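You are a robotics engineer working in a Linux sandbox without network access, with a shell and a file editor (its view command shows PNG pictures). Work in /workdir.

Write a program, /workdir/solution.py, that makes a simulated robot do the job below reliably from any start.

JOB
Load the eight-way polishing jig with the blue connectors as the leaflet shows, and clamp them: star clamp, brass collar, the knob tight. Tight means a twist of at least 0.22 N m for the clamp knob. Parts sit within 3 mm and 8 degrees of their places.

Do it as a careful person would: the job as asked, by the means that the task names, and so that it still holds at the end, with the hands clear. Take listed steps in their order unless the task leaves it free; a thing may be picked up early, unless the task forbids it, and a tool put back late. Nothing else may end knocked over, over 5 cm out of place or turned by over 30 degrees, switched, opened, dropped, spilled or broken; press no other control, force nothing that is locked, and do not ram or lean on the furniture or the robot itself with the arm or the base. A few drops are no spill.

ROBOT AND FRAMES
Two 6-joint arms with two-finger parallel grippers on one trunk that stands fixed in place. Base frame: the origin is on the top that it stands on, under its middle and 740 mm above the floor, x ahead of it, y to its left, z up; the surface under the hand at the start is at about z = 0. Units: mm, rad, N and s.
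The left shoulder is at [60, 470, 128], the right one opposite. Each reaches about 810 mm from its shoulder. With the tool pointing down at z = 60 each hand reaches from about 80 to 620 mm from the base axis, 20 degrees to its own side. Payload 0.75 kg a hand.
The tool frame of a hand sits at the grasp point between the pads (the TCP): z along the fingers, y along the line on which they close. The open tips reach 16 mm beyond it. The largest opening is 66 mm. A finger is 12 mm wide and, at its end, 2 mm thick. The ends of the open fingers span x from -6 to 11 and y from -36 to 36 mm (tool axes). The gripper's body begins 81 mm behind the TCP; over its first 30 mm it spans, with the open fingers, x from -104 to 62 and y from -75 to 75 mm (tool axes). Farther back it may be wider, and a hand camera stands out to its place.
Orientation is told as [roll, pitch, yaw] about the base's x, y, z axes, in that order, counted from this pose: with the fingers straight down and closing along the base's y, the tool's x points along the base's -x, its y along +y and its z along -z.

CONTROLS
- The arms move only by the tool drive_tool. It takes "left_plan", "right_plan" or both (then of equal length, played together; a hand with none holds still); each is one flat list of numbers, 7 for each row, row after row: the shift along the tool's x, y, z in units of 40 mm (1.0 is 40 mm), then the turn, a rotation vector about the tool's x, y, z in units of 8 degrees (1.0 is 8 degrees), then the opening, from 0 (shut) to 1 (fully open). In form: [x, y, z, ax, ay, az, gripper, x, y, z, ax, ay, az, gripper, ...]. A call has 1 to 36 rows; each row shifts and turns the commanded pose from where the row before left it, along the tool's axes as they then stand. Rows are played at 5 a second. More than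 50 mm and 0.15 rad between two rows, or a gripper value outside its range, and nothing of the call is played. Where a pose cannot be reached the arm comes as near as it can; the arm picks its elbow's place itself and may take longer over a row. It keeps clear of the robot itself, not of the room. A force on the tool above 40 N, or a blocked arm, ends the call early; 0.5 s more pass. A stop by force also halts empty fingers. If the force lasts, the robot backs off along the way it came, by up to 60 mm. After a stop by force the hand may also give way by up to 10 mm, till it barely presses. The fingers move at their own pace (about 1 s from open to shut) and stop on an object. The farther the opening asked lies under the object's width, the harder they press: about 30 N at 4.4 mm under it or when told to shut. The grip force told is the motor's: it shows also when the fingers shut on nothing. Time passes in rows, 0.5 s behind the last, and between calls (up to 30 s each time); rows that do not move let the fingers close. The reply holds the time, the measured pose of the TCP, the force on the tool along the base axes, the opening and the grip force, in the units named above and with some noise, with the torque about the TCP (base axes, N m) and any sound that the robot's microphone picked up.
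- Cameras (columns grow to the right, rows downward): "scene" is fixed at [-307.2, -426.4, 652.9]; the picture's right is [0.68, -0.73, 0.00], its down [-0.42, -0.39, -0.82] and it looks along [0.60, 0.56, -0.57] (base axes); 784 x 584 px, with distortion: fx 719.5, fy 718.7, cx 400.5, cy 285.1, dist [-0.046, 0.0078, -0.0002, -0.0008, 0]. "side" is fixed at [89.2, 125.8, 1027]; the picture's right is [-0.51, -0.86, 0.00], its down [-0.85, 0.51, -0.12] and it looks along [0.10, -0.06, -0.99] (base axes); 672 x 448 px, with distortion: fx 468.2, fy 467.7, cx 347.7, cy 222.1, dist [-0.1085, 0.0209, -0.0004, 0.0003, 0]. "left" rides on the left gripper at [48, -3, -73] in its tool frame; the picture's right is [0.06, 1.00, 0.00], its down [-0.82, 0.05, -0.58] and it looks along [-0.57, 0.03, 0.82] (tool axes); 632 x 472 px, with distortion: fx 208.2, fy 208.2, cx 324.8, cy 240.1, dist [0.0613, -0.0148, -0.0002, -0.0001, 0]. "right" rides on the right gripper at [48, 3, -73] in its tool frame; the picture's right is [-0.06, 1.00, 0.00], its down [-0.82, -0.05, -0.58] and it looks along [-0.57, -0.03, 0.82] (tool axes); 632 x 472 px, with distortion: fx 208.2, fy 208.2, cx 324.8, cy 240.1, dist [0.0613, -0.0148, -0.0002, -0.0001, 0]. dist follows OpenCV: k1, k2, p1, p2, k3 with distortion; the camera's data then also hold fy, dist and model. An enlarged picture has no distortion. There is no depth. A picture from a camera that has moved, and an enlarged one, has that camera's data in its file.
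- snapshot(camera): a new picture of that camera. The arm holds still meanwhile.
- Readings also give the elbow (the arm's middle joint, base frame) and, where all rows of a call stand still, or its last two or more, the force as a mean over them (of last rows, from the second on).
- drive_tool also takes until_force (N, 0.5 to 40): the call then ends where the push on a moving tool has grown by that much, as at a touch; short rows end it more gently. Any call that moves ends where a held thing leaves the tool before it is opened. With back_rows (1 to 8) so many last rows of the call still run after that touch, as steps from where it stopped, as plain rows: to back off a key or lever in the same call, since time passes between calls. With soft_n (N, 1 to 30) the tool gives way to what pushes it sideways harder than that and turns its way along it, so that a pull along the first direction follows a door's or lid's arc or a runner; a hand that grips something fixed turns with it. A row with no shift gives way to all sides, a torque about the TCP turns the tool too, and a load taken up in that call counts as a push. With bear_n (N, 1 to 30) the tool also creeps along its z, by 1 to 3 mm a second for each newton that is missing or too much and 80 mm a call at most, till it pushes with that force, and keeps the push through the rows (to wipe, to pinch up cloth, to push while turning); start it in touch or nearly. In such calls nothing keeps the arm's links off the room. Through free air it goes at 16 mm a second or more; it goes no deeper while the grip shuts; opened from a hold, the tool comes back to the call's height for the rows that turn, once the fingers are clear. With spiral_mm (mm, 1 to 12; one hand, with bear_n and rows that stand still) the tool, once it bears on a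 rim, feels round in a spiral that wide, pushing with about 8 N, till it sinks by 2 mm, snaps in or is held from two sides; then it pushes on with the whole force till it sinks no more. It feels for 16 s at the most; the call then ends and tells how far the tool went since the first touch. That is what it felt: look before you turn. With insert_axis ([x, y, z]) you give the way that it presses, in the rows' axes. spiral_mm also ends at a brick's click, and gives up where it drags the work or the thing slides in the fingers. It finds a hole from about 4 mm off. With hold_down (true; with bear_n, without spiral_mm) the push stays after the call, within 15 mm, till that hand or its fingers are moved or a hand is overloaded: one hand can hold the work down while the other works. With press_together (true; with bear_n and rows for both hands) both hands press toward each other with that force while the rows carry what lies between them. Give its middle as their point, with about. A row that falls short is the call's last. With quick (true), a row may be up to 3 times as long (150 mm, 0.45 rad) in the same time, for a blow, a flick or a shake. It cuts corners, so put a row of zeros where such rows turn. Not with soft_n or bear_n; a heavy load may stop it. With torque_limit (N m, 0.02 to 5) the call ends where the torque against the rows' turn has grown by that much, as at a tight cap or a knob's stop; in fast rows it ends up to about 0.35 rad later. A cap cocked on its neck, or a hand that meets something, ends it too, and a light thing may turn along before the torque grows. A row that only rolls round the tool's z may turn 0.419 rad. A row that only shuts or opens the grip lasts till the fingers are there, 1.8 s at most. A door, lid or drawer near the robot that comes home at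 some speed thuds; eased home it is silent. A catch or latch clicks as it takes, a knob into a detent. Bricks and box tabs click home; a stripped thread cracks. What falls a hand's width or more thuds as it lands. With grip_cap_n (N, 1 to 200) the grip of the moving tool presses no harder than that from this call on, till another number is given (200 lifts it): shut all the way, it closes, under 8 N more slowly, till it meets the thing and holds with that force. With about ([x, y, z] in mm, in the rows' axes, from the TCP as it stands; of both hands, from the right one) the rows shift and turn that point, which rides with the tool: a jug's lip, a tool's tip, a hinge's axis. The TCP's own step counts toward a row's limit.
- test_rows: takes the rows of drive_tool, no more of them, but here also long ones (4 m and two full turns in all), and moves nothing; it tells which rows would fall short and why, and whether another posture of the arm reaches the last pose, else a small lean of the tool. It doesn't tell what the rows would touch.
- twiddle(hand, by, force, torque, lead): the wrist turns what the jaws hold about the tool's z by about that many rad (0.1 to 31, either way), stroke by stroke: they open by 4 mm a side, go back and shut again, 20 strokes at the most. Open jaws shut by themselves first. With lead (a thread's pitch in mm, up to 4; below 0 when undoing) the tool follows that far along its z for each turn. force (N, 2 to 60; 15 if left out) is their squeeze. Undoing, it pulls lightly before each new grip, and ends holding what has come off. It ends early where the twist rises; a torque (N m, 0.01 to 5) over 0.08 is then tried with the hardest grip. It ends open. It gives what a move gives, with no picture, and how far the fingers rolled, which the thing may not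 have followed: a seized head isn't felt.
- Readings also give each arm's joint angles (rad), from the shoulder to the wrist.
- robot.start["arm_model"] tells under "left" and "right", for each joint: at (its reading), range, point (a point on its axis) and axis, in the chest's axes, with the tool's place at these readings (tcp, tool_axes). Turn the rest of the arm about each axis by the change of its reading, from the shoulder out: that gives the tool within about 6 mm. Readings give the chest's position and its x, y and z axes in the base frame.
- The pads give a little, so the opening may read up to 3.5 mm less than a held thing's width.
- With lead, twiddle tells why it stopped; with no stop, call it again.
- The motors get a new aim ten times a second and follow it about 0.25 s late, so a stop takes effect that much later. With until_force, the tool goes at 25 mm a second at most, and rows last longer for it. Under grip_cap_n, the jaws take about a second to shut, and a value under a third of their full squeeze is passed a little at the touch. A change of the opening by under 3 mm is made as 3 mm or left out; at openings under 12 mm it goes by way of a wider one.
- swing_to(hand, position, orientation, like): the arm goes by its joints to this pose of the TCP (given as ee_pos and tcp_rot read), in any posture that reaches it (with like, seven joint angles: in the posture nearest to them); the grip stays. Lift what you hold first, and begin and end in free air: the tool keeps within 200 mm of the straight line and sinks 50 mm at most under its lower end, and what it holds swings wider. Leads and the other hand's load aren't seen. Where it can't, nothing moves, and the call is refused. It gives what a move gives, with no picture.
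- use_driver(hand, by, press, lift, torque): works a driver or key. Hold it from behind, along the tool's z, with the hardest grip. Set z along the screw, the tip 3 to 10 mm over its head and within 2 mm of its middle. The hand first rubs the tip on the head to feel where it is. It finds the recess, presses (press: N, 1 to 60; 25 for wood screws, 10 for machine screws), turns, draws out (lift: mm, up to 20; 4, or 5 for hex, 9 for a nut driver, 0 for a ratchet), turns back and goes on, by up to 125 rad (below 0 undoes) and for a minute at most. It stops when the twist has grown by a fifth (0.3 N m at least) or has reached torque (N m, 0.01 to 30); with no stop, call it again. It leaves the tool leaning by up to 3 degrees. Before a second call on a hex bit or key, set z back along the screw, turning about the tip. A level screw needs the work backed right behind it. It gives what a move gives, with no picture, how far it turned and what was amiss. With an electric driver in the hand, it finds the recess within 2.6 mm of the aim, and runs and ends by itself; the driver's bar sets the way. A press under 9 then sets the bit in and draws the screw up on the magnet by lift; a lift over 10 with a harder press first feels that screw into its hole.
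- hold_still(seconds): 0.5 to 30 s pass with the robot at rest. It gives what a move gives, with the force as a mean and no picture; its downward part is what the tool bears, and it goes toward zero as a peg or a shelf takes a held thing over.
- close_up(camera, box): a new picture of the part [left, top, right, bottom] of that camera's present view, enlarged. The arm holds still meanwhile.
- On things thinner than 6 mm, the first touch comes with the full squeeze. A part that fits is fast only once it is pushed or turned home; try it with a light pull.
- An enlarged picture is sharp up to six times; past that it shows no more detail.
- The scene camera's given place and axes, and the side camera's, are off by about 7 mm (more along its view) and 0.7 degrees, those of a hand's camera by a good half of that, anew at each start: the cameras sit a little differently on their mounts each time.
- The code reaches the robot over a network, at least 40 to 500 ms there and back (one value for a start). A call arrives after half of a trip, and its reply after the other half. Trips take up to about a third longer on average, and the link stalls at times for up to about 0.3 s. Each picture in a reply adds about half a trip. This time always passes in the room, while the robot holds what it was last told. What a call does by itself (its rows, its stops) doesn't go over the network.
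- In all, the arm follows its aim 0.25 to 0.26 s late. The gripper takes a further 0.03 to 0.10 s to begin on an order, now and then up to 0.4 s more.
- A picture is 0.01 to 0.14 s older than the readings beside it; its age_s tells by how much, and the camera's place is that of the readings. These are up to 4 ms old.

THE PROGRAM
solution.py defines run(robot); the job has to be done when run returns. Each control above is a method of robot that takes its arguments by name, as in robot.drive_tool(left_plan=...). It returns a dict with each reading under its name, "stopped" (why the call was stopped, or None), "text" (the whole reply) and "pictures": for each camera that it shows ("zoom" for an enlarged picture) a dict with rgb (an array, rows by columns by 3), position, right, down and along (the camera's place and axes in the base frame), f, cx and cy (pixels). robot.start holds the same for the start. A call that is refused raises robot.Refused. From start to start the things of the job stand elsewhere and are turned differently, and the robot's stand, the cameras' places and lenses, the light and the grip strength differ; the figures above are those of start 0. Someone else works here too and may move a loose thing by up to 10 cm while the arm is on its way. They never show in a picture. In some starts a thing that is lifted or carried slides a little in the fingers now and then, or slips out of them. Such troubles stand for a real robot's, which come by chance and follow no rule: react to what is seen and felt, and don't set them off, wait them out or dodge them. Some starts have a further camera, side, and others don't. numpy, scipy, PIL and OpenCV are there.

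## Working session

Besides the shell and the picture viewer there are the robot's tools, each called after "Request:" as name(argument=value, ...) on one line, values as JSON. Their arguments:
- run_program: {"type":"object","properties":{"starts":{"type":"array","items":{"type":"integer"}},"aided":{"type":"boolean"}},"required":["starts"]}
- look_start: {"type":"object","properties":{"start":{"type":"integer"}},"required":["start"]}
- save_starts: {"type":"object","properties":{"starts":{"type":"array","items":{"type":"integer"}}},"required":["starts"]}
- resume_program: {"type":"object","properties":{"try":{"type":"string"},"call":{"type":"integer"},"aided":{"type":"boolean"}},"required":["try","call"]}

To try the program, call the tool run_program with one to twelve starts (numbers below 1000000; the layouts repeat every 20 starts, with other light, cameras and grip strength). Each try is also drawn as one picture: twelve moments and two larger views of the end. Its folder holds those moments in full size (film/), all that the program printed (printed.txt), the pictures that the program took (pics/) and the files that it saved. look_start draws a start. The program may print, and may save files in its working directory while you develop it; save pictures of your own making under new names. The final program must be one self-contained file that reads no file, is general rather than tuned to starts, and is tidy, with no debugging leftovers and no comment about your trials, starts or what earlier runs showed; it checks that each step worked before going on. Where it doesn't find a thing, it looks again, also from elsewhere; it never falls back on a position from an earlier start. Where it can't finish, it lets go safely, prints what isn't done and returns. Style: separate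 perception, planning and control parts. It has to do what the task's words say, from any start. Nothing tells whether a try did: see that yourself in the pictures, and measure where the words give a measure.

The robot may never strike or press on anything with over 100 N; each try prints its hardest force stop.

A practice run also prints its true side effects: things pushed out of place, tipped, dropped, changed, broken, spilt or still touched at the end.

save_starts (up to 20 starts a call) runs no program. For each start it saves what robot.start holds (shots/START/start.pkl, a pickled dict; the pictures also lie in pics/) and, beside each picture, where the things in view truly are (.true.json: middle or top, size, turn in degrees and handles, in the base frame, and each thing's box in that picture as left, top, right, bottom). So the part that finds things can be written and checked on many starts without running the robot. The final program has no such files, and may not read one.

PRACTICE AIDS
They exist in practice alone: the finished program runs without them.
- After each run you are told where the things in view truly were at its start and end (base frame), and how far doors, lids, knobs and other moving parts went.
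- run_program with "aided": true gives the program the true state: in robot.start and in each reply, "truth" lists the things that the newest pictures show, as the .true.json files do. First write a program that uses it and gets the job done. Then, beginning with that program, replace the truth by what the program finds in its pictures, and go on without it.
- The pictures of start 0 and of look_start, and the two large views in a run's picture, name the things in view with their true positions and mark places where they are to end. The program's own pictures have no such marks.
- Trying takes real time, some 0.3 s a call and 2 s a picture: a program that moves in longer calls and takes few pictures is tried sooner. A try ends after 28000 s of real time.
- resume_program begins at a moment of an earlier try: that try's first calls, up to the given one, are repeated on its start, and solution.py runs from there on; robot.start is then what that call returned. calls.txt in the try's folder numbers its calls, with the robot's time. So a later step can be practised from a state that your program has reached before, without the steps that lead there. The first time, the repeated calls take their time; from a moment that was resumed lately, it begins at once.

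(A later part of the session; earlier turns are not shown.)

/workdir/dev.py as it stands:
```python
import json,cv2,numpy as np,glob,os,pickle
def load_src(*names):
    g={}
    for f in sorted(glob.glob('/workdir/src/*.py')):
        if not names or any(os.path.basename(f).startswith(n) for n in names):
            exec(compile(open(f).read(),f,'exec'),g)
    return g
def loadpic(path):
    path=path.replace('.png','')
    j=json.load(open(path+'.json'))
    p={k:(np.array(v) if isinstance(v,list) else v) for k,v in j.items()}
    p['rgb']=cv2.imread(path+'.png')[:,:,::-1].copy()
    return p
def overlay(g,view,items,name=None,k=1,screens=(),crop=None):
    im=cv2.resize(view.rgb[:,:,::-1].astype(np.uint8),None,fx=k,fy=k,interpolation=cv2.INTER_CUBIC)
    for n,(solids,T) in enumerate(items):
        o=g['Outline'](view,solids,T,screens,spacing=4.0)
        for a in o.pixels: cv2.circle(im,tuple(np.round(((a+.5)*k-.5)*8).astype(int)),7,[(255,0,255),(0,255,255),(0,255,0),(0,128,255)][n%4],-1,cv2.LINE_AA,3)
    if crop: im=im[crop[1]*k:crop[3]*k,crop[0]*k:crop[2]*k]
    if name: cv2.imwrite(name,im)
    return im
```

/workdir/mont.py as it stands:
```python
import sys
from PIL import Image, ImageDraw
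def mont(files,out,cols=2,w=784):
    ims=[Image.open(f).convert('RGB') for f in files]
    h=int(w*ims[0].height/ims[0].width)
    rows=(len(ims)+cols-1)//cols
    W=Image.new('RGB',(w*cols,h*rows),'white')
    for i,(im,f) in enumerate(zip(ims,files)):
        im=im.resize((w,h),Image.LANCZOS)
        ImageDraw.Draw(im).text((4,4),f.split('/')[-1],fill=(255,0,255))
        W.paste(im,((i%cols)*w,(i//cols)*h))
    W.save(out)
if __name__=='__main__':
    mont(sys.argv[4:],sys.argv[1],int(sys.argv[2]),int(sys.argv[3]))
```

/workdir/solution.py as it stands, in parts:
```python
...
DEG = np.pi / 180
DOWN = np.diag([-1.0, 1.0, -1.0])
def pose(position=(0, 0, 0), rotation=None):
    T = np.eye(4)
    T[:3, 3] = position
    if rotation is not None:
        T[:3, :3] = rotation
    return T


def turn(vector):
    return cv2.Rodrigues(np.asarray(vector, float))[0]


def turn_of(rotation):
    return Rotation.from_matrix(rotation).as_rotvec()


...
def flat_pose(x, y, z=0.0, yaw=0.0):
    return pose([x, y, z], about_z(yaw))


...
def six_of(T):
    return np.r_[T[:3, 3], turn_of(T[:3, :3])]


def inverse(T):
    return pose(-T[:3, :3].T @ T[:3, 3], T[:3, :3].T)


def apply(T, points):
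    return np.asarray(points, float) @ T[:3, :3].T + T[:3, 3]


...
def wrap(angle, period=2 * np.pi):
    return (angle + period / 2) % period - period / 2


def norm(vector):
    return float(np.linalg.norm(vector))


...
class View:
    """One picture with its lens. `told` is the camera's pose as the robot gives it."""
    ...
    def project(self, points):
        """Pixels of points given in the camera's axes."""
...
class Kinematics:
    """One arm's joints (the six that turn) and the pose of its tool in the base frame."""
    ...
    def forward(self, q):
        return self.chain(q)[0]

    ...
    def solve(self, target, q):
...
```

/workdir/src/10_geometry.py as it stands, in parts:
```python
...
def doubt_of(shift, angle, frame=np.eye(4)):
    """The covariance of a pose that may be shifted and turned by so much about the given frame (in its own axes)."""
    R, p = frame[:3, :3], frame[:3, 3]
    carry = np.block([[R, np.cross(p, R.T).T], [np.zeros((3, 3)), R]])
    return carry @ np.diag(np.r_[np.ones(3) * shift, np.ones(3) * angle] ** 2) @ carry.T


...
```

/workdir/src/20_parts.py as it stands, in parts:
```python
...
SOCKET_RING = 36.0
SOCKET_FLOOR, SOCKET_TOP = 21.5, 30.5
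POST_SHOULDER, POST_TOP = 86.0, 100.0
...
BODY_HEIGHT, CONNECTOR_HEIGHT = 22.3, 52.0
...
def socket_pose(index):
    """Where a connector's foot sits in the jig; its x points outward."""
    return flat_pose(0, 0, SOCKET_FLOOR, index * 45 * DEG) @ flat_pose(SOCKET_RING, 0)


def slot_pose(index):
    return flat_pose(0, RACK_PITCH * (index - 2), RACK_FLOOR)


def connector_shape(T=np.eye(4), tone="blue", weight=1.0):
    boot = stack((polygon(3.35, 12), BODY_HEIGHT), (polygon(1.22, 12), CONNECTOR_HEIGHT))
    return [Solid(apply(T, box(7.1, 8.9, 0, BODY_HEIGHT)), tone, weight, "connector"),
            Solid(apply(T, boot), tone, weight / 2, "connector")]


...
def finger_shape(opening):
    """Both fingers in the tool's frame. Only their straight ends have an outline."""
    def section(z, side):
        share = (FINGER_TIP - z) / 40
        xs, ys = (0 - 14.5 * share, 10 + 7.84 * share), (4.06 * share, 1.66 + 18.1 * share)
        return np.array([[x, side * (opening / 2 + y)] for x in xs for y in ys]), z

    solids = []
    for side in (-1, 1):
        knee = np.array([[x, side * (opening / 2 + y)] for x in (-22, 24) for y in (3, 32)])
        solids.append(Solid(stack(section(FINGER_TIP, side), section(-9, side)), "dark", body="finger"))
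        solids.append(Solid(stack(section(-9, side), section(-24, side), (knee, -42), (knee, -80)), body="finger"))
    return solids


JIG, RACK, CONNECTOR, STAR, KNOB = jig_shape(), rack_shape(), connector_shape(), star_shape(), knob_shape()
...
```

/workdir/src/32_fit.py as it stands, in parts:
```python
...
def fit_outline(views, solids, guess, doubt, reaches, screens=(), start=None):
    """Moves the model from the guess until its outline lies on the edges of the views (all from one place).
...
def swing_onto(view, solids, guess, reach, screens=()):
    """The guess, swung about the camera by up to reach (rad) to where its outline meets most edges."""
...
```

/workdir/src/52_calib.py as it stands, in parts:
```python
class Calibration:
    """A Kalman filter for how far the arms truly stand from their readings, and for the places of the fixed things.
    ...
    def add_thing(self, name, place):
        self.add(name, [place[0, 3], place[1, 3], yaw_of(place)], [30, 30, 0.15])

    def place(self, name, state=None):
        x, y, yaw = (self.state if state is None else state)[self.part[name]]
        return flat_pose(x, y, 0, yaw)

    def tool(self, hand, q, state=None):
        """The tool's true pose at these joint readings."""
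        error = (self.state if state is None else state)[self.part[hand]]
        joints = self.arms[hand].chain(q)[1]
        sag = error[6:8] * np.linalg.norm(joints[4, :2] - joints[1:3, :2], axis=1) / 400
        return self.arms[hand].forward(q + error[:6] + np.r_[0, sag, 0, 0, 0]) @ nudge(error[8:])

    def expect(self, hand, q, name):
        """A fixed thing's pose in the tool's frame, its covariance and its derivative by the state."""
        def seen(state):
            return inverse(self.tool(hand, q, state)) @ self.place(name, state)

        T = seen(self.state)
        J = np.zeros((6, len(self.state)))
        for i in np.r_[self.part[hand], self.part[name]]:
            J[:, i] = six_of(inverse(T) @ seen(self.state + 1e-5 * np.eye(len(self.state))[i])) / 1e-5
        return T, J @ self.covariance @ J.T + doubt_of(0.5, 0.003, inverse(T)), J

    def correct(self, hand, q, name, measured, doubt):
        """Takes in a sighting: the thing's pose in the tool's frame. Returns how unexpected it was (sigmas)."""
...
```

```bash
cd /workdir
python3 - <<'E'
s=open('/workdir/src/20_parts.py').read()
s=s.replace("(0 - 14.5 * share, 10 + 7.84 * share)","(-1.5 - 14.5 * share, 8.5 + 7.84 * share)").replace("for x in (-22, 24)","for x in (-24, 22)")
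open('/workdir/src/20_parts.py','w').write(s)
s=open('/workdir/src/52_calib.py').read()
s=s.replace('''    def expect(self''','''    def joints(self, hand, target, q):
        """The joint readings, near q, at which the tool truly stands at the target; None if there are none."""
        for _ in range(3):
            q = self.arms[hand].solve(target @ inverse(self.tool(hand, q)) @ self.arms[hand].forward(q), q)
            if q is None:
                break
        return q

    def expect(self''')
open('/workdir/src/52_calib.py','w').write(s)
E
cat > xlib.py <<'E'
np.set_printoptions(linewidth=200,suppress=True,precision=2)
U=np.array([1,1,1,DEG,DEG,DEG])
BACK=np.array([.008,-.04,-.03,.012,.03,.012])
def tool_pose(r,h): return pose(r[h+'_ee_pos'],Rotation.from_euler('xyz',r[h+'_tcp_rot']).as_matrix()@DOWN)
def down(x,y,z,yaw=0,pitch=0,roll=0): return pose([x,y,z],Rotation.from_euler('xyz',np.array([roll,pitch,yaw])*DEG).as_matrix()@DOWN)
class X:
    def __init__(s,robot,h,C):
        s.robot=robot;s.h=h;s.r=robot.start;s.C=C;s.k=C.arms[h];s.c=s.q();s.g=s.w()/66;s.held=None
    def q(s): return np.array(s.r[s.h+'_joint angles'])[s.k.used]
    def w(s): return s.r[s.h+'_gripper_width']
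    def T(s): return s.C.tool(s.h,s.q())
    def send(s,qs,say=None,**kw):
        for i in range(0,len(qs),36):
            T=s.k.forward(s.c);rows=[]
            for q in qs[i:i+36]:
                T1=s.k.forward(q);d=six_of(inverse(T)@T1);rows+=list(d[:3]/40)+list(d[3:]/(8*DEG))+[s.g];T=T1;s.c=q
            s.r=s.robot.drive_tool(**{s.h+'_plan':[float(x) for x in rows]},**kw)
        if say or s.r['stopped']: s.say(say)
    def say(s,say):
        r=s.r;h=s.h;print(say,'t',r['t'],'pos',s.T()[:3,3],'F',r.get(h+'_mean force',r[h+'_force']),'w',s.w(),r[h+'_grip_force'],'c-q',(s.c-s.q())*1000,r['stopped'],[l for l in r['text'].split('\n') if not l.startswith(('left_','right_','t:','chest','truth'))][:4])
    def path(s,q0,q1,step=30):
        T0,T1=s.k.forward(q0),s.k.forward(q1)
        n=int(max(1,np.ceil(norm(T0[:3,3]-T1[:3,3])/step),np.ceil((np.abs(q1-q0)[[0,3,5]].sum()+abs((q1-q0)[[1,2,4]].sum()))/.13)));out=[]
        for i in range(1,n+1):
            q=q0+(q1-q0)*i/n;T=s.k.forward(q);T[:3,3]=T0[:3,3]+(T1[:3,3]-T0[:3,3])*i/n;q2=s.k.solve(T,q);out.append(q if q2 is None else q2)
        return out
    def ik(s,T,seed=None):
        q=s.C.joints(s.h,T,s.c if seed is None else seed);q[5]=wrap(q[5]);return q
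    def go(s,*Ts,still=2):
        qs=[s.c]
        for T in Ts: qs+=s.path(qs[-1],s.ik(T,qs[-1]))
        s.send(qs[1:]+[qs[-1]]*still)
    def approach(s,c):
        s.send([c+BACK*f for f in (1,1,.6,.3,.1,0,0)])
    def shift(s,T,step=3,still=2,**kw):
        c=s.c+s.ik(T,s.q())-s.q();s.send(s.path(s.c,c,step)+[c]*still,**kw)
    def grip(s,w,rows=3,**kw): s.g=w/66;s.send([s.c]*rows,**kw)
    def snap(s): return View(s.robot.snapshot(camera=s.h)['pictures'][s.h])
    def zoom(s,box=(190,110,450,305)): return View(s.robot.close_up(camera=s.h,box=list(box))['pictures']['zoom'])
    def screens(s): return [(finger_shape(s.w()),inverse(s.M),1.0)]+([(s.held[0],inverse(s.M)@s.held[1],1.5)] if s.held else [])
    def mount(s):
        v=s.zoom((195,130,455,325));told=inverse(tool_pose(s.r,s.h))@v.told
        F=finger_shape(s.w());G=inverse(told);best=None
        for d in (-9,-4.5,0,4.5,9):
            T=swing_onto(v,F,pose([0,0,d])@G,0.13)
            f=fit_outline([v],F,G,doubt_of([3,3,5],.005,told),[.02,.012,.008,.005],start=T)
            if best is None or f.count>best.count: best=f
        s.M=inverse(best.T);print('mount',best.support)
    def look(s,name,so,wide=.04,v=None,scr=()):
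        v=v or s.snap();q=s.q();T0,P,_=s.C.expect(s.h,q,name);G=inverse(s.M)@T0;scr=s.screens()+[(a,G,m) for a,m in scr]
        f=fit_outline([v],so,G,2*P,[.03,.02,.01,.007],scr,start=swing_onto(v,so,G,wide,scr))
        z=s.C.correct(s.h,q,name,s.M@f.T,4*f.covariance) if f.support>.5 else None
        print('  look',name,round(f.support,2),f.count,six_of(inverse(T0)@s.M@f.T)/U,z and round(z,1))
        return s.M@f.T
    def servo(s,name,so,goal,tol=.6,n=5,point=(0,0,16),scr=()):
        s.approach(s.c)
        for i in range(n):
            S=s.look(name,so,scr=scr);D=S@goal;e=apply(D,point)-point;e=S[:3,:3].T@e;a=turn_of(D[:3,:3])/DEG
            print(' servo',e,a)
            if norm(e[:2])<tol and norm(a)<1.2 or i==n-1: return S
            s.approach(s.c+s.ik(s.T()@D,s.q())-s.q())
def scene_zoom(robot,p,half=60,cam='scene'):
    v=View(robot.start['pictures'][cam]);c=apply(inverse(v.told),[p]);u=v.project(c)[0];r=half*v.focal[0]/c[0,2]
    b=[int(np.clip(u[0]-r*4/3,0,v.width-9)),int(np.clip(u[1]-r,0,v.height-9)),int(np.clip(u[0]+r*4/3,9,v.width)),int(np.clip(u[1]+r,9,v.height))]
    robot.close_up(camera=cam,box=b)
def setup(robot):
    th=robot.start['truth'];xs=[t['centre'] for t in th if 'connector' in t['name']]
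    jx=xs[0][0]+65;jy=max(c[1] for c in xs)-279
    C=Calibration({h:Kinematics(robot.start['arm_model'][h],pose([0,0,128.])) for h in('left','right')})
    C.add_thing('jig',flat_pose(jx,jy));C.add_thing('L',flat_pose(jx-65,jy+215));C.add_thing('R',flat_pose(jx-65,jy-215))
    L,R=X(robot,'left',C),X(robot,'right',C)
    R.go(down(260,-480,260));L.go(down(260,330,200));L.mount()
    L.go(down(jx+20,jy+120,220));L.look('jig',JIG,.15)
    L.go(down(jx-25,jy+25,150,-45));L.look('jig',JIG,.08)
    L.go(down(jx+25,jy+25,150,-135));L.look('jig',JIG,.08)
    L.go(down(jx-65,jy+215,150));L.look('L',RACK,.08)
    return C,L,R,jx,jy
def grasp(depth,lean=0,x=2.5):
    # tool pose in the connector frame; the camera is on the connector's +x side
    return pose([0,0,BODY_HEIGHT-depth])@pose(rotation=turn([0,lean*DEG,0])@np.diag([1.,-1,-1]))@pose([-x,0,-16])
def pick(L,rack,k,depth=8,lean=0,op=17):
    C=L.C;G=slot_pose(k)@flat_pose(0,0,0,np.pi)@grasp(depth,lean);W=C.place(rack);L.g=op/66;L.held=None
    L.go(pose([0,0,120])@W@G,pose([0,0,55])@W@G)
    scr=[(sum([connector_shape(slot_pose(i)) for i in range(5)],[]),1.)]
    S=L.servo(rack,RACK,pose([0,0,50])@G,1.5,scr=scr)
    L.shift(L.T()@S@pose([0,0,16])@G,6)
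    S=L.servo(rack,RACK,pose([0,0,16])@G,scr=scr)
    L.shift(L.T()@S@G,say='down');S=L.look(rack,RACK,scr=scr);print('miss',six_of(S@G)/U)
    return S,S@slot_pose(k)@flat_pose(0,0,0,np.pi)
def see_held(L,H,so=None,sig=([1,2,1.5],[.04,.06,.04])):
    so=so or CONNECTOR
    v=L.zoom();Mi=inverse(L.M);scr=[(finger_shape(L.w()),Mi,0.2)]
    f=fit_outline([v],so,Mi@H,doubt_of(sig[0],sig[1],pose([0,0,16])),[.03,.02,.012,.008,.005],scr)
    print('held',round(f.support,2),f.count,six_of(inverse(H)@L.M@f.T)/U,'sd',np.sqrt(np.diag(f.covariance))/U,'pos',(L.M@f.T)[:3,3])
    return L.M@f.T
E
cat > x1.py <<'E'
def run(robot):
    C,L,R,jx,jy=setup(robot)
    S,H=pick(L,'L',0)
    rk=C.place('L')@slot_pose(0)
    scene_zoom(robot,rk[:3,3]+[0,0,30],45);see_held(L,H)
    L.grip(0,say='shut');scene_zoom(robot,rk[:3,3]+[0,0,30],45);H=see_held(L,H)
    L.shift(pose([0,0,25])@L.T(),say='lift');H=see_held(L,H);L.held=(CONNECTOR,H)
    G=socket_pose(2)@inverse(H);W=C.place('jig')
    L.go(pose([0,0,90])@L.T(),pose([0,0,110])@W@G,pose([0,0,30])@W@G)
    H=see_held(L,H);G=socket_pose(2)@inverse(H)
    S=L.servo('jig',JIG,pose([0,0,25])@G,1.5)
    L.shift(L.T()@S@pose([0,0,13])@G)
    S=L.servo('jig',JIG,pose([0,0,13])@G,point=H[:3,3])
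    P=(W@socket_pose(2))[:3,3]+[0,0,20]
    scene_zoom(robot,P,45)
    for i in range(9):
        L.shift(pose([0,0,-2])@L.T(),1,say='in');S=L.look('jig',JIG);H1=see_held(L,H)
        print('   foot',six_of(inverse(S@socket_pose(2))@H1)/U)
    scene_zoom(robot,P,45)
    L.grip(13,say='open');L.zoom();L.shift(pose([0,0,50])@L.T(),5,say='up');L.zoom();scene_zoom(robot,P,45)
E
cat > mkx.sh <<'E'
cd /workdir; cat src/10*.py src/20*.py src/30*.py src/32*.py src/50*.py src/52*.py xlib.py $1 > solution.py
E
sh mkx.sh x1.py
```

```text
(no output)
```

Request:
run_program(starts=[0], aided=true)

```text
start 0: the program ran to its end; ended at 78 s after 75 calls; force stops 0; side effects: none; picture: runs/009_start0/film.png
truly, at the start (base frame, mm): unpolished connector middle [240.0, 279.0, 36.0], turned -90.0 degrees; unpolished connector middle [240.0, 247.0, 36.0], turned -90.0 degrees; unpolished connector middle [240.0, 183.0, 36.0], turned -90.0 degrees; unpolished connector middle [240.0, 151.0, 36.0], turned -90.0 degrees; unpolished connector middle [240.0, -151.0, 36.0], turned -90.0 degrees; unpolished connector middle [240.0, -215.0, 36.0], turned -90.0 degrees; unpolished connector middle [240.0, -247.0, 36.0], turned -90.0 degrees; unpolished connector middle [240.0, -279.0, 36.0], turned -90.0 degrees; star clamp middle [344.0, 327.0, 17.0], turned 115.0 degrees; brass collar middle [387.0, -94.0, 6.0], turned -49.0 degrees; clamp knob middle [314.0, -292.0, 10.0], turned 58.0 degrees; unpolished connector middle [240.0, -183.0, 36.0], turned -90.0 degrees; unpolished connector middle [240.0, 215.0, 36.0], turned -90.0 degrees; eight-way polishing jig middle [305.0, 0.0, 56.0], turned -90.0 degrees; leaflet middle [574.0, 79.0, 133.0],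 turned -100.0 degrees; scrap tray middle [310.0, -460.0, 18.0], turned -90.0 degrees
truly, at the end (base frame, mm): unpolished connector middle [240.0, 279.0, 36.0], turned -90.0 degrees; unpolished connector middle [240.0, 247.0, 36.0], turned -90.0 degrees; unpolished connector middle [240.0, 183.0, 36.0], turned -90.0 degrees; unpolished connector middle [305.0, 36.0, 48.0], turned 180.0 degrees; unpolished connector middle [240.0, -151.0, 36.0], turned -90.0 degrees; unpolished connector middle [240.0, -215.0, 36.0], turned -90.0 degrees; unpolished connector middle [240.0, -247.0, 36.0], turned -90.0 degrees; unpolished connector middle [240.0, -279.0, 36.0], turned -90.0 degrees; star clamp middle [344.0, 327.0, 17.0], turned 115.0 degrees; brass collar middle [387.0, -94.0, 6.0], turned -49.0 degrees; clamp knob middle [314.0, -292.0, 10.0], turned 58.0 degrees; eight-way polishing jig middle [305.0, 0.0, 56.0], turned -90.0 degrees; unpolished connector middle [240.0, 215.0, 36.0], turned -90.0 degrees; unpolished connector middle [240.0, -183.0, 36.0], turned -90.0 degrees; brass thumb nut middle [305.0, -600.0, 53.0], turned -90.0 degrees; scrap tray middle [310.0, -460.0, 18.0], turned -90.0 degrees
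] pos [ 4.5  -0.14 28.82]
   foot [-0.52 -1.27  9.99 -1.27  0.61  0.52]
in t 65.4 pos [305.53  29.29  60.32] F [2.0, -4.21, 13.94] w 7.9 29.7 c-q [ -0.05   8.19  16.26   6.35 -15.05  -1.57] None ["left joints allow a turn about the tool's z of: [2.618, -3.491]"]
  look jig 0.71 214 [-0.15 -0.31 -0.01 -0.08  0.03 -0.04] 0.3
held 0.8 74 [ 0.22 -0.25  0.48 -0.74  0.44  0.41] sd [0.27 0.09 0.65 0.15 0.62 0.88] pos [ 4.6  -0.19 28.74]
   foot [-0.42 -1.22 10.   -1.17  0.43  0.48]
in t 67.2 pos [305.61  29.13  59.78] F [1.71, -4.43, 15.51] w 7.9 29.8 c-q [ -0.05  10.41  17.41   6.33 -16.43  -1.53] None ["left joints allow a turn about the tool's z of: [2.618, -3.491]"]
  look jig 0.71 216 [-0.14 -0.13 -0.39 -0.03  0.06 -0.03] 0.3
held 0.74 73 [ 0.76 -0.08  0.88 -0.25 -0.58  0.79] sd [0.26 0.1  0.65 0.15 0.64 0.8 ] pos [ 5.12 -0.35 28.32]
   foot [-0.25 -1.16 10.19 -0.77 -0.45  0.87]
in t 68.9 pos [305.5   29.33  60.4 ] F [-1.11, 0.84, 16.4] w 7.9 30.0 c-q [ -0.05  16.65  15.55   6.32 -16.8   -1.48] None ["left joints allow a turn about the tool's z of: [2.618, -3.491]"]
  look jig 0.71 216 [-0.08 -0.01  0.37 -0.07  0.02 -0.01] 0.3
held 0.74 73 [ 0.78 -0.19  0.49 -0.41 -1.2   0.61] sd [0.27 0.1  0.67 0.15 0.63 0.84] pos [ 5.15 -0.24 28.71]
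   foot [-0.3  -1.21  9.68 -1.   -0.9   0.67]
in t 70.6 pos [305.81  28.78  60.41] F [-1.38, 0.96, 18.62] w 7.9 30.2 c-q [ -0.05  18.89  18.69   6.3  -19.18  -1.44] None ["left joints allow a turn about the tool's z of: [2.618, -3.491]"]
  look jig 0.73 224 [ 0.17 -0.46  0.68 -0.15  0.18  0.13] 0.7
held 0.77 78 [ 1.19 -0.11  0.83 -0.25 -1.76  0.4 ] sd [0.28 0.11 0.71 0.18 0.71 0.98] pos [ 5.54 -0.32 28.36]
   foot [-0.08 -1.22  9.75 -1.09 -1.39  0.32]
in t 72.3 pos [305.84  28.8   60.25] F [-0.37, -0.99, 19.73] w 7.9 30.0 c-q [ -0.05  23.12  17.83   6.28 -19.56  -0.4 ] None ["left joints allow a turn about the tool's z of: [2.618, -3.491]"]
  look jig 0.74 225 [ 0.24 -0.47  0.69 -0.2   0.17  0.12] 0.7
held 0.72 73 [ 1.21 -0.14  0.59 -0.22 -2.31  0.03] sd [0.28 0.11 0.7  0.18 0.72 0.96] pos [ 5.58 -0.29 28.59]
   foot [-0.09 -1.2   9.36 -1.14 -1.86 -0.11]
open t 74.2 pos [305.75  30.09  47.85] F [-0.06, -0.21, 6.71] w 12.9 0.2 c-q [ 0.95  4.12  7.83  6.28 -3.56 -1.4 ] None ["left joints allow a turn about the tool's z of: [2.618, -3.491]"]
up t 77.3 pos [304.26  32.89  77.87] F [0.78, -2.18, -7.61] w 12.9 0.1 c-q [  0.95 -28.65  -4.12   6.63   3.16   0.51] None ["left joints allow a turn about the tool's z of: [2.618, -3.491]"]
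```

```bash
cd /workdir && cut -c1-150 runs/009_start0/printed.txt | head -64; cd runs/009_start0/pics; ls *zoom.png | tr '\n' ' '
```

```text
mount 1.0
  look jig 0.82 335 [12.02  4.67 -1.9   1.23 -0.64  3.42] 0.4
  look jig 0.88 377 [-5.4   1.98 -0.21 -0.05  0.01 -0.06] 0.6
  look jig 0.86 373 [ 1.51  0.14 -0.29  0.02  0.    0.26] 0.5
  look L 0.91 129 [ 0.82 -1.02 -0.1   0.1  -0.03  0.43] 0.1
  look L 0.91 125 [-1.45 -0.86  0.29  0.36  0.04  0.12] 0.7
 servo [-2.15 -0.31 -9.17] [-0.85  0.47 -0.01]
  look L 0.91 126 [ 0.21 -0.41 -0.41  0.35  0.04  0.  ] 0.4
 servo [0.69 0.62 0.71] [-0.21  0.17  0.02]
  look L 0.73 101 [ 0.51  0.01 -0.    0.16  0.05 -0.07] 0.3
 servo [-1.95 -0.47  0.82] [ 0.37  0.15 -0.02]
  look L 0.72 97 [ 0.48  0.34 -0.07  0.1   0.01  0.06] 0.4
 servo [-0.08 -0.33 -1.58] [-0.01 -0.02  0.19]
down t 36.3 pos [243.95 148.31  40.68] F [0.93, -1.17, 4.87] w 17.1 0.0 c-q [  1.41   7.02   8.08   9.28  -1.52 -11.68] None ["left joints allow a tur
  look L 0.81 89 [ 0.52 -0.52 -0.32 -0.11 -0.01 -0.06] 0.5
miss [0.08 0.34 0.57 0.17 0.07 0.38]
held 0.73 74 [-0.04 -0.89  0.5  -0.38  1.87  0.76] sd [0.3  0.08 0.76 0.15 0.45 0.88] pos [ 2.56  1.17 30.37]
shut t 38.2 pos [243.6  148.93  40.22] F [1.19, -2.06, 7.04] w 7.9 30.1 c-q [ 1.41  7.02  6.08  9.28 -0.52 -5.68] None ["left joints allow a turn abou
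held 0.86 68 [-0.02 -0.08  0.79 -0.91  1.82  0.77] sd [0.31 0.12 0.79 0.16 0.47 1.04] pos [ 2.6   0.35 30.08]
lift t 41.2 pos [240.67 153.76  53.48] F [0.73, -0.54, -7.87] w 7.9 29.6 c-q [  1.41 -12.85 -11.27   8.39   8.69  -4.89] None ["left joints allow a tu
held 0.87 72 [ 1.33  0.51  0.36  1.6  -2.42 -0.  ] sd [0.25 0.09 0.74 0.17 0.66 1.03] pos [ 3.94 -0.17 29.77]
held 0.61 56 [ 0.46  0.28  0.53  0.29 -1.43 -0.48] sd [0.31 0.12 0.78 0.18 0.66 1.07] pos [ 4.39 -0.45 29.23]
  look jig 0.74 238 [-0.36 -0.1  -0.39 -0.05  0.07 -0.03] 0.3
 servo [-0.9   0.81 -8.1 ] [ 0.26 -1.27 -0.3 ]
  look jig 0.71 223 [-0.37 -0.1   0.15 -0.07  0.14 -0.03] 0.3
 servo [-0.83  0.16 -0.75] [ 0.15  0.16 -0.07]
  look jig 0.71 211 [-0.09 -0.43  0.39 -0.13 -0.09 -0.03] 0.4
 servo [ 0.56 -0.42  0.93] [-0.49 -0.12 -0.13]
  look jig 0.7 210 [-0.25  0.55 -0.43  0.01  0.09 -0.08] 0.5
 servo [-0.43 -0.14 -2.24] [ 0.32 -0.13  0.1 ]
in t 58.6 pos [305.66  29.96  65.8 ] F [0.48, -1.16, 4.72] w 7.9 30.2 c-q [ 0.95  6.42 10.45  6.41 -7.46 -1.73] None ["left joints allow a turn about 
  look jig 0.71 215 [ 0.54  0.06  0.37 -0.03  0.01 -0.02] 0.5
held 0.78 73 [ 0.2  -0.23  0.42 -0.67  0.31  0.79] sd [0.26 0.09 0.64 0.14 0.59 0.82] pos [ 4.57 -0.21 28.81]
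   foot [-0.07 -0.98 15.   -1.04  0.38  0.91]
in t 60.3 pos [305.7   29.88  63.12] F [0.68, -1.78, 4.72] w 7.9 30.0 c-q [ 0.95  5.56  9.74  6.39 -5.89 -1.69] None ["left joints allow a turn about 
  look jig 0.72 220 [ 0.25  0.26  0.2  -0.07  0.04 -0.  ] 0.3
held 0.82 75 [ 0.23 -0.25  0.71 -0.77  0.87  1.17] sd [0.26 0.09 0.64 0.15 0.64 0.88] pos [ 4.59 -0.19 28.51]
   foot [-0.32 -1.2  12.81 -1.19  0.9   1.27]
in t 62.0 pos [305.68  29.96  60.25] F [0.52, -2.15, 5.05] w 7.9 30.2 c-q [ 0.95  3.74  9.96  6.38 -6.29 -1.65] None ["left joints allow a turn about 
  look jig 0.71 217 [-0.02  0.59 -0.31  0.03  0.09 -0.03] 0.5
held 0.8 74 [ 0.19 -0.25  0.58 -0.79  0.71  0.49] sd [0.26 0.09 0.65 0.15 0.62 0.87] pos [ 4.56 -0.18 28.64]
   foot [-0.51 -1.3  10.25 -1.21  0.72  0.61]
in t 63.8 pos [305.73  29.92  60.28] F [0.1, -0.26, 9.43] w 7.9 29.9 c-q [  0.95   5.97  13.11   6.36 -11.67  -1.61] None ["left joints allow a turn a
  look jig 0.72 216 [ 0.07  0.43 -0.15 -0.02  0.07 -0.01] 0.4
held 0.82 75 [ 0.13 -0.3   0.41 -0.85  0.65  0.42] sd [0.26 0.09 0.64 0.14 0.61 0.85] pos [ 4.5  -0.14 28.82]
   foot [-0.52 -1.27  9.99 -1.27  0.61  0.52]
in t 65.4 pos [305.53  29.29  60.32] F [2.0, -4.21, 13.94] w 7.9 29.7 c-q [ -0.05   8.19  16.26   6.35 -15.05  -1.57] None ["left joints allow a turn 
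  look jig 0.71 214 [-0.15 -0.31 -0.01 -0.08  0.03 -0.04] 0.3
held 0.8 74 [ 0.22 -0.25  0.48 -0.74  0.44  0.41] sd [0.27 0.09 0.65 0.15 0.62 0.88] pos [ 4.6  -0.19 28.74]
   foot [-0.42 -1.22 10.   -1.17  0.43  0.48]
in t 67.2 pos [305.61  29.13  59.78] F [1.71, -4.43, 15.51] w 7.9 29.8 c-q [ -0.05  10.41  17.41   6.33 -16.43  -1.53] None ["left joints allow a turn
  look jig 0.71 216 [-0.14 -0.13 -0.39 -0.03  0.06 -0.03] 0.3
held 0.74 73 [ 0.76 -0.08  0.88 -0.25 -0.58  0.79] sd [0.26 0.1  0.65 0.15 0.64 0.8 ] pos [ 5.12 -0.35 28.32]
   foot [-0.25 -1.16 10.19 -0.77 -0.45  0.87]
in t 68.9 pos [305.5   29.33  60.4 ] F [-1.11, 0.84, 16.4] w 7.9 30.0 c-q [ -0.05  16.65  15.55   6.32 -16.8   -1.48] None ["left joints allow a turn 
  look jig 0.71 216 [-0.08 -0.01  0.37 -0.07  0.02 -0.01] 0.3
held 0.74 73 [ 0.78 -0.19  0.49 -0.41 -1.2   0.61] sd [0.27 0.1  0.67 0.15 0.63 0.84] pos [ 5.15 -0.24 28.71]
   foot [-0.3  -1.21  9.68 -1.   -0.9   0.67]
in t 70.6 pos [305.81  28.78  60.41] F [-1.38, 0.96, 18.62] w 7.9 30.2 c-q [ -0.05  18.89  18.69   6.3  -19.18  -1.44] None ["left joints allow a turn
  look jig 0.73 224 [ 0.17 -0.46  0.68 -0.15  0.18  0.13] 0.7
held 0.77 78 [ 1.19 -0.11  0.83 -0.25 -1.76  0.4 ] sd [0.28 0.11 0.71 0.18 0.71 0.98] pos [ 5.54 -0.32 28.36]
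   foot [-0.08 -1.22  9.75 -1.09 -1.39  0.32]
in t 72.3 pos [305.84  28.8   60.25] F [-0.37, -0.99, 19.73] w 7.9 30.0 c-q [ -0.05  23.12  17.83   6.28 -19.56  -0.4 ] None ["left joints allow a tur
  look jig 0.74 225 [ 0.24 -0.47  0.69 -0.2   0.17  0.12] 0.7
004_zoom.png 029_zoom.png 030_zoom.png 032_zoom.png 033_zoom.png 036_zoom.png 038_zoom.png 050_zoom.png 054_zoom.png 057_zoom.png 060_zoom.png 064_zoom.png 067_zoom.png 070_zoom.png 074_zoom.png 077_zoom.png 080_zoom.png 081_zoom.png 084_zoom.png 086_zoom.png 087_zoom.png 
```

```bash
cd /workdir && P=runs/009_start0/pics; python3 mont.py pics/a.png 3 640 $P/029_zoom.png $P/030_zoom.png $P/033_zoom.png $P/050_zoom.png $P/060_zoom.png $P/080_zoom.png $P/081_zoom.png $P/086_zoom.png $P/087_zoom.png
```

```text
(no output)
```

View /workdir/pics/a.png

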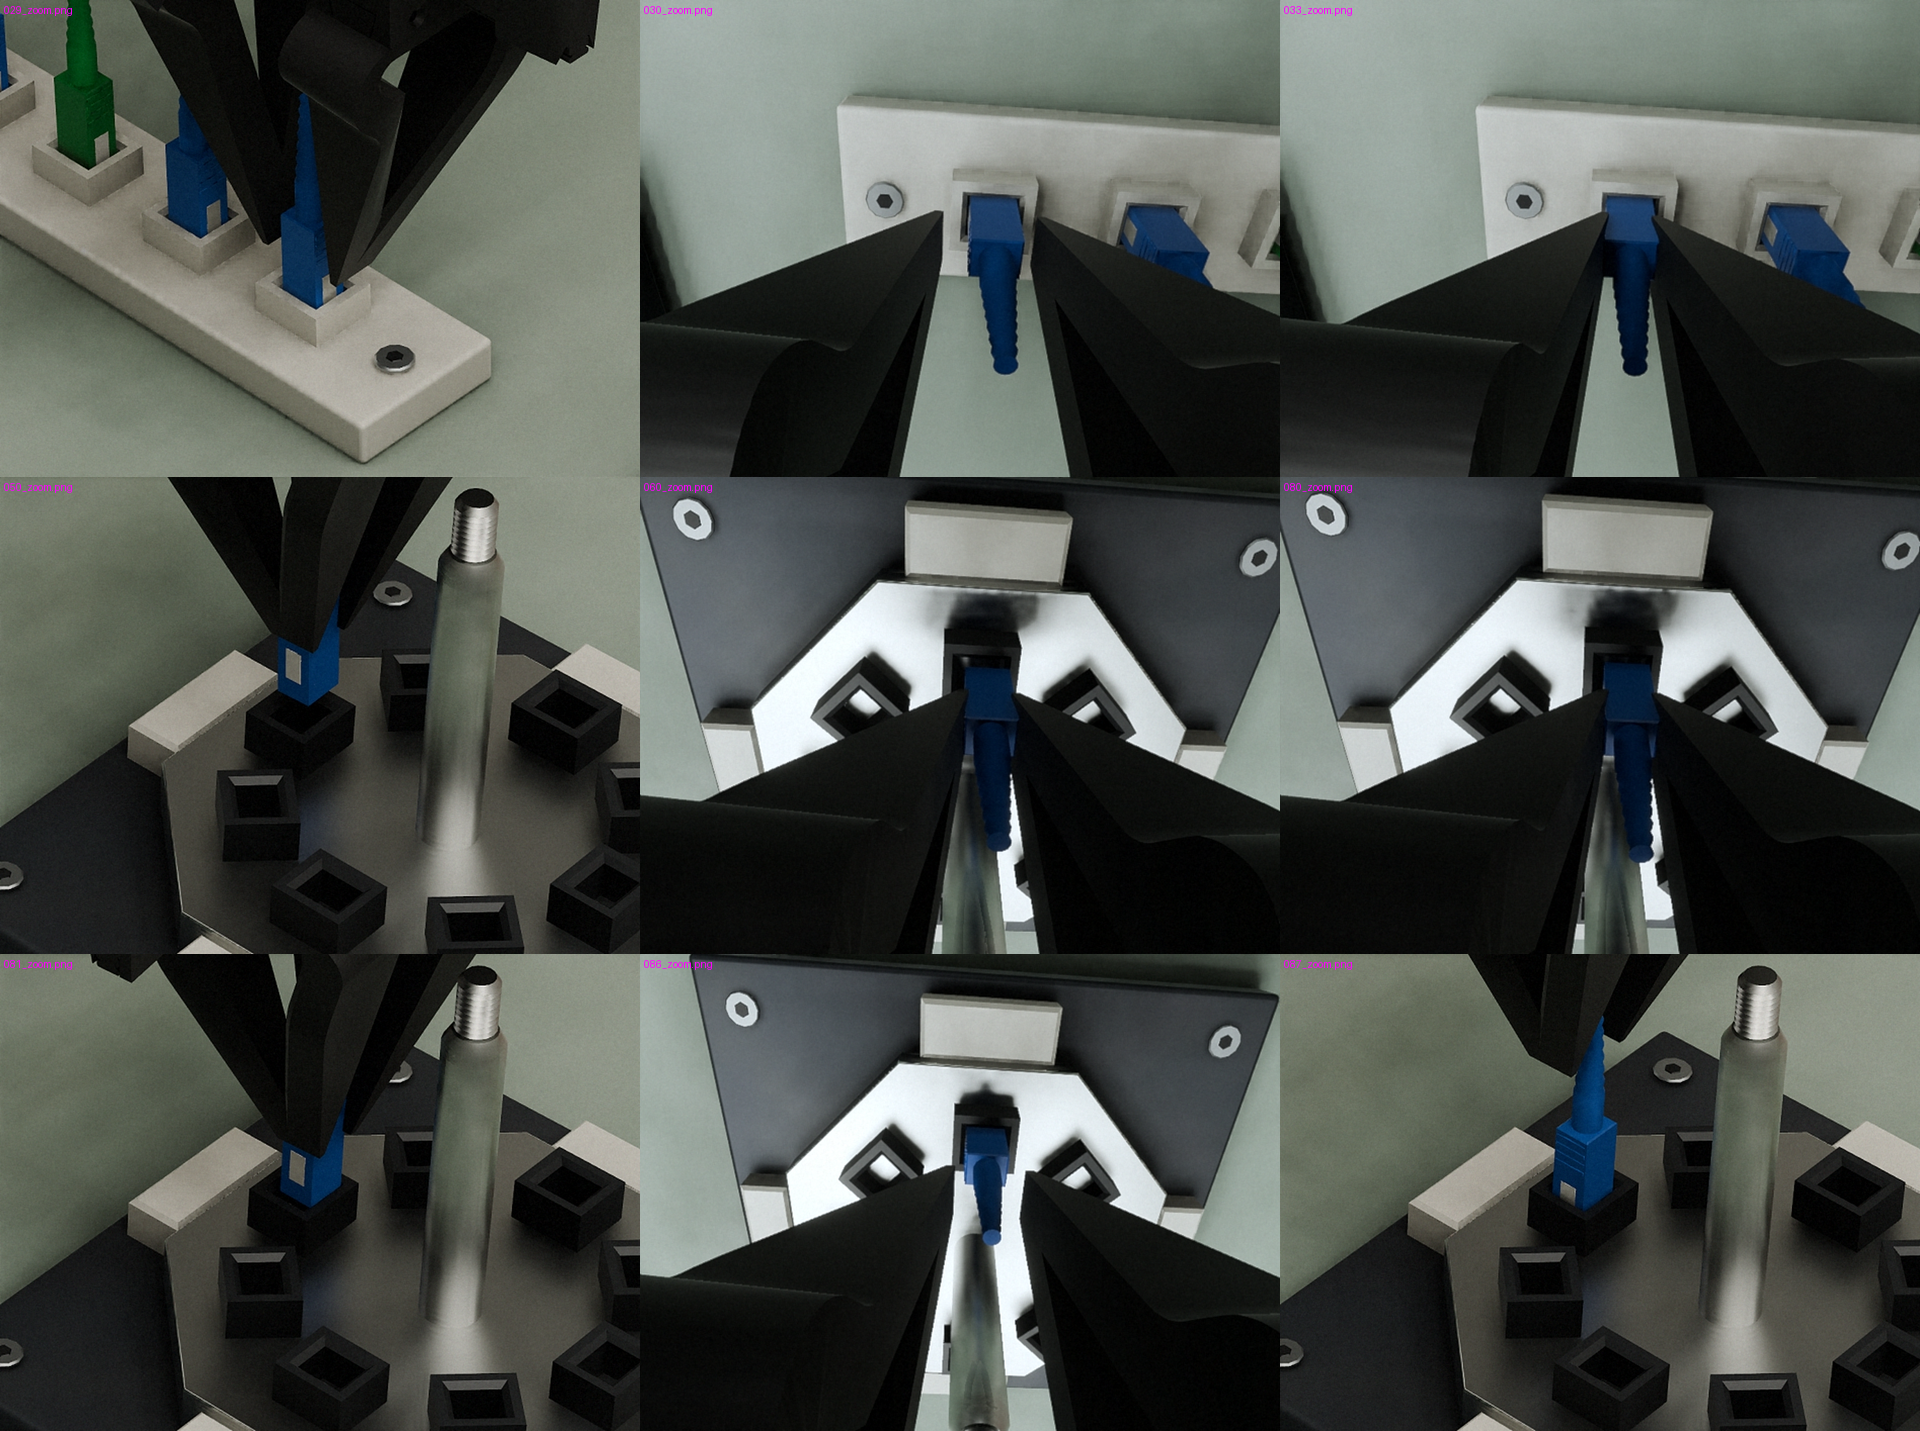

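```bash
cd /workdir
sed -i 's/^SOCKET_FLOOR, SOCKET_TOP = 21.5, 30.5/SOCKET_FLOOR, SOCKET_TOP = 21.8, 30.5/' src/20_parts.py
python3 - <<'E'
s=open('/workdir/xlib.py').read()
s=s.replace("""[l for l in r['text'].split('\\n') if not l.startswith(('left_','right_','t:','chest','truth'))][:4])""","""[l for l in r['text'].split('\\n') if not l.startswith(('left','right','t:','chest','truth'))][:4] or '')""")
s=s.replace("""    def grip(s""","""    def lift(s,h,say=None):
        c0=s.c+np.array([0,-.026,-.012,0,.009,0]);c=c0+s.ik(pose([0,0,h])@s.T(),s.q())-s.q();s.send([c0]+s.path(c0,c,5)+[c]*2,say)
    def grip(s""")
s=s.replace("print('  look',","VERB and print('  look',").replace("BACK=","VERB=0\nBACK=",1)
open('/workdir/xlib.py','w').write(s)
E
cat > x2.py <<'E'
def run(robot):
    C,L,R,jx,jy=setup(robot)
    S,H=pick(L,'L',0,depth=10)
    L.grip(0,say='shut');H=see_held(L,H)
    L.lift(25,say='lift');H=see_held(L,H);L.held=(CONNECTOR,H)
    G=socket_pose(2)@inverse(H);W=C.place('jig')
    L.go(pose([0,0,90])@L.T(),pose([0,0,110])@W@G,pose([0,0,30])@W@G)
    for off,sp,bn in (((0,0),3,4),((0,1.5),3,4),((1.5,0),3,4),((-1.5,-1.5),4,4),((0,-2.5),5,4),((0,1.5),3,8),((-1.5,0),3,2)):
        print('=====',off,sp,bn)
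        H=see_held(L,H);G=socket_pose(2)@pose([*off,0])@inverse(H)
        S=L.servo('jig',JIG,pose([0,0,13])@G,.4,point=H[:3,3],n=6)
        L.send([L.c]*3,'spiral',bear_n=bn,spiral_mm=sp)
        S=L.look('jig',JIG);H=see_held(L,H);print('   foot',six_of(inverse(S@socket_pose(2))@H)/U)
        L.send([L.c]*3,'zero')
        L.lift(18,'lift');L.c=L.q()+np.array([0,-.028,-.008,0,.006,0])
E
sh mkx.sh x2.py
```

```text
(no output)
```

Request:
run_program(starts=[0], aided=true)

```text
start 0: the program ran to its end; ended at 219 s after 138 calls; force stops 0; side effects: pj connector l4 is still touched; picture: runs/010_start0/film.png
truly, at the start (base frame, mm): unpolished connector middle [240.0, 279.0, 36.0], turned -90.0 degrees; unpolished connector middle [240.0, 247.0, 36.0], turned -90.0 degrees; unpolished connector middle [240.0, 183.0, 36.0], turned -90.0 degrees; unpolished connector middle [240.0, 151.0, 36.0], turned -90.0 degrees; unpolished connector middle [240.0, -151.0, 36.0], turned -90.0 degrees; unpolished connector middle [240.0, -215.0, 36.0], turned -90.0 degrees; unpolished connector middle [240.0, -247.0, 36.0], turned -90.0 degrees; unpolished connector middle [240.0, -279.0, 36.0], turned -90.0 degrees; star clamp middle [344.0, 327.0, 17.0], turned 115.0 degrees; brass collar middle [387.0, -94.0, 6.0], turned -49.0 degrees; clamp knob middle [314.0, -292.0, 10.0], turned 58.0 degrees; unpolished connector middle [240.0, -183.0, 36.0], turned -90.0 degrees; unpolished connector middle [240.0, 215.0, 36.0], turned -90.0 degrees; eight-way polishing jig middle [305.0, 0.0, 56.0], turned -90.0 degrees; leaflet middle [574.0, 79.0, 133.0], turned -100.0 degrees; scrap tray middle [310.0, -460.0, 18.0], turned -90.0 degrees
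truly, at the end (base frame, mm): unpolished connector middle [240.0, 279.0, 36.0], turned -90.0 degrees; unpolished connector middle [240.0, 247.0, 36.0], turned -90.0 degrees; unpolished connector middle [240.0, 183.0, 36.0], turned -90.0 degrees; unpolished connector middle [305.0, 35.0, 69.0], turned 180.0 degrees; unpolished connector middle [240.0, -151.0, 36.0], turned -90.0 degrees; unpolished connector middle [240.0, -215.0, 36.0], turned -90.0 degrees; unpolished connector middle [240.0, -247.0, 36.0], turned -90.0 degrees; unpolished connector middle [240.0, -279.0, 36.0], turned -90.0 degrees; star clamp middle [344.0, 327.0, 17.0], turned 115.0 degrees; brass collar middle [387.0, -94.0, 6.0], turned -49.0 degrees; clamp knob middle [314.0, -292.0, 10.0], turned 58.0 degrees; eight-way polishing jig middle [305.0, 0.0, 56.0], turned -90.0 degrees; unpolished connector middle [240.0, 215.0, 36.0], turned -90.0 degrees; unpolished connector middle [240.0, -183.0, 36.0], turned -90.0 degrees; brass thumb nut middle [305.0, -600.0, 53.0], turned -90.0 degrees; scrap tray middle [310.0, -460.0, 18.0], turned -90.0 degrees
held 0.76 80 [ 1.03  0.27 -0.15  0.4  -1.21  0.4 ] sd [0.21 0.07 0.59 0.12 0.41 0.83] pos [ 6.82 -0.14 23.94]
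 servo [ -2.32   1.7  -32.21] [ 1.45  3.14 -0.83]
 servo [-0.28  0.67  0.2 ] [-0.06 -0.27  0.25]
 servo [ 0.99 -0.99  0.61] [-0.01  0.05 -0.3 ]
 servo [-0.22  1.12 -1.06] [-0.08  0.36  0.21]
 servo [-0.89 -0.75  1.99] [-0.02 -0.22 -0.23]
 servo [ 0.16 -0.06 -1.6 ] [ 0.12 -0.09  0.29]
spiral t 191.1 pos [303.96  28.95  49.28] F [1.81, -0.48, 11.02] w 7.9 30.0 c-q [ -4.58  15.36 -57.95  10.61  79.97 -17.21] stopped in row 3 (left hand): it sank and bears again, or is held from two sides; the commanded pose is now the measured one ['the left tool went since the first touch: [0.2, 1.3, -8.6]', 'stopped in row 3 (left hand): it sank and bears again, or is held from two sides; the commanded pose is now the measured one']
held 0.69 73 [-0.64 -0.11  0.95 -0.09  0.63 -1.65] sd [0.29 0.08 0.58 0.11 0.5  1.01] pos [ 6.17 -0.03 23.  ]
   foot [ 0.54  0.58  4.03 -1.45  1.41 -0.82]
zero t 192.6 pos [304.14  28.55  49.28] F [5.92, -10.61, 3.43] w 7.9 29.8 c-q [ -4.58  15.36 -57.95  10.61  81.97 -17.21] None 
lift t 194.6 pos [303.21  29.51  71.73] F [1.77, -4.67, -6.45] w 7.9 29.9 c-q [ -4.58   2.56 -77.42   8.75  91.22 -16.64] None 
===== (-1.5, 0) 3 2
held 0.75 83 [ 1.19  0.2  -0.34  0.28 -1.66  1.22] sd [0.2  0.07 0.56 0.12 0.42 0.81] pos [ 7.36 -0.21 23.35]
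 servo [ -0.73  -1.54 -29.2 ] [2.1  1.53 0.14]
 servo [-0.12  0.93 -1.39] [-0.05  0.27  0.22]
 servo [ 0.77  0.52 -1.34] [0.17 0.11 0.12]
 servo [-0.74  0.13 -0.7 ] [ 0.06 -0.12 -0.32]
 servo [1.6  0.47 0.44] [0.01 0.17 0.25]
 servo [-0.72 -2.15  1.59] [-0.17 -0.45 -0.19]
spiral t 215.6 pos [305.41  27.95  49.  ] F [-2.73, 4.37, 5.74] w 7.9 30.2 c-q [ -4.98 -13.21  -0.31  12.18   0.14  -7.1 ] stopped in row 3 (left hand): it sank and bears again, or is held from two sides; the commanded pose is now the measured one ['the left tool went since the first touch: [-0.5, 0.2, -7.9]', 'stopped in row 3 (left hand): it sank and bears again, or is held from two sides; the commanded pose is now the measured one']
held 0.62 66 [-0.86 -0.09  0.87 -0.38  1.84 -0.67] sd [0.31 0.09 0.58 0.11 0.5  1.01] pos [ 6.48 -0.12 22.49]
   foot [ 0.7   0.01  4.43 -0.62  0.61 -0.98]
zero t 217.1 pos [305.32  28.08  48.42] F [6.16, -11.5, 4.23] w 7.9 30.1 c-q [ -4.98 -13.21  -2.31  12.18   2.14  -7.1 ] None 
lift t 219.1 pos [305.48  28.58  70.09] F [1.11, -2.04, -7.4] w 7.9 30.3 c-q [ -4.98 -31.45 -15.19  14.17   8.24  -9.08] None
```

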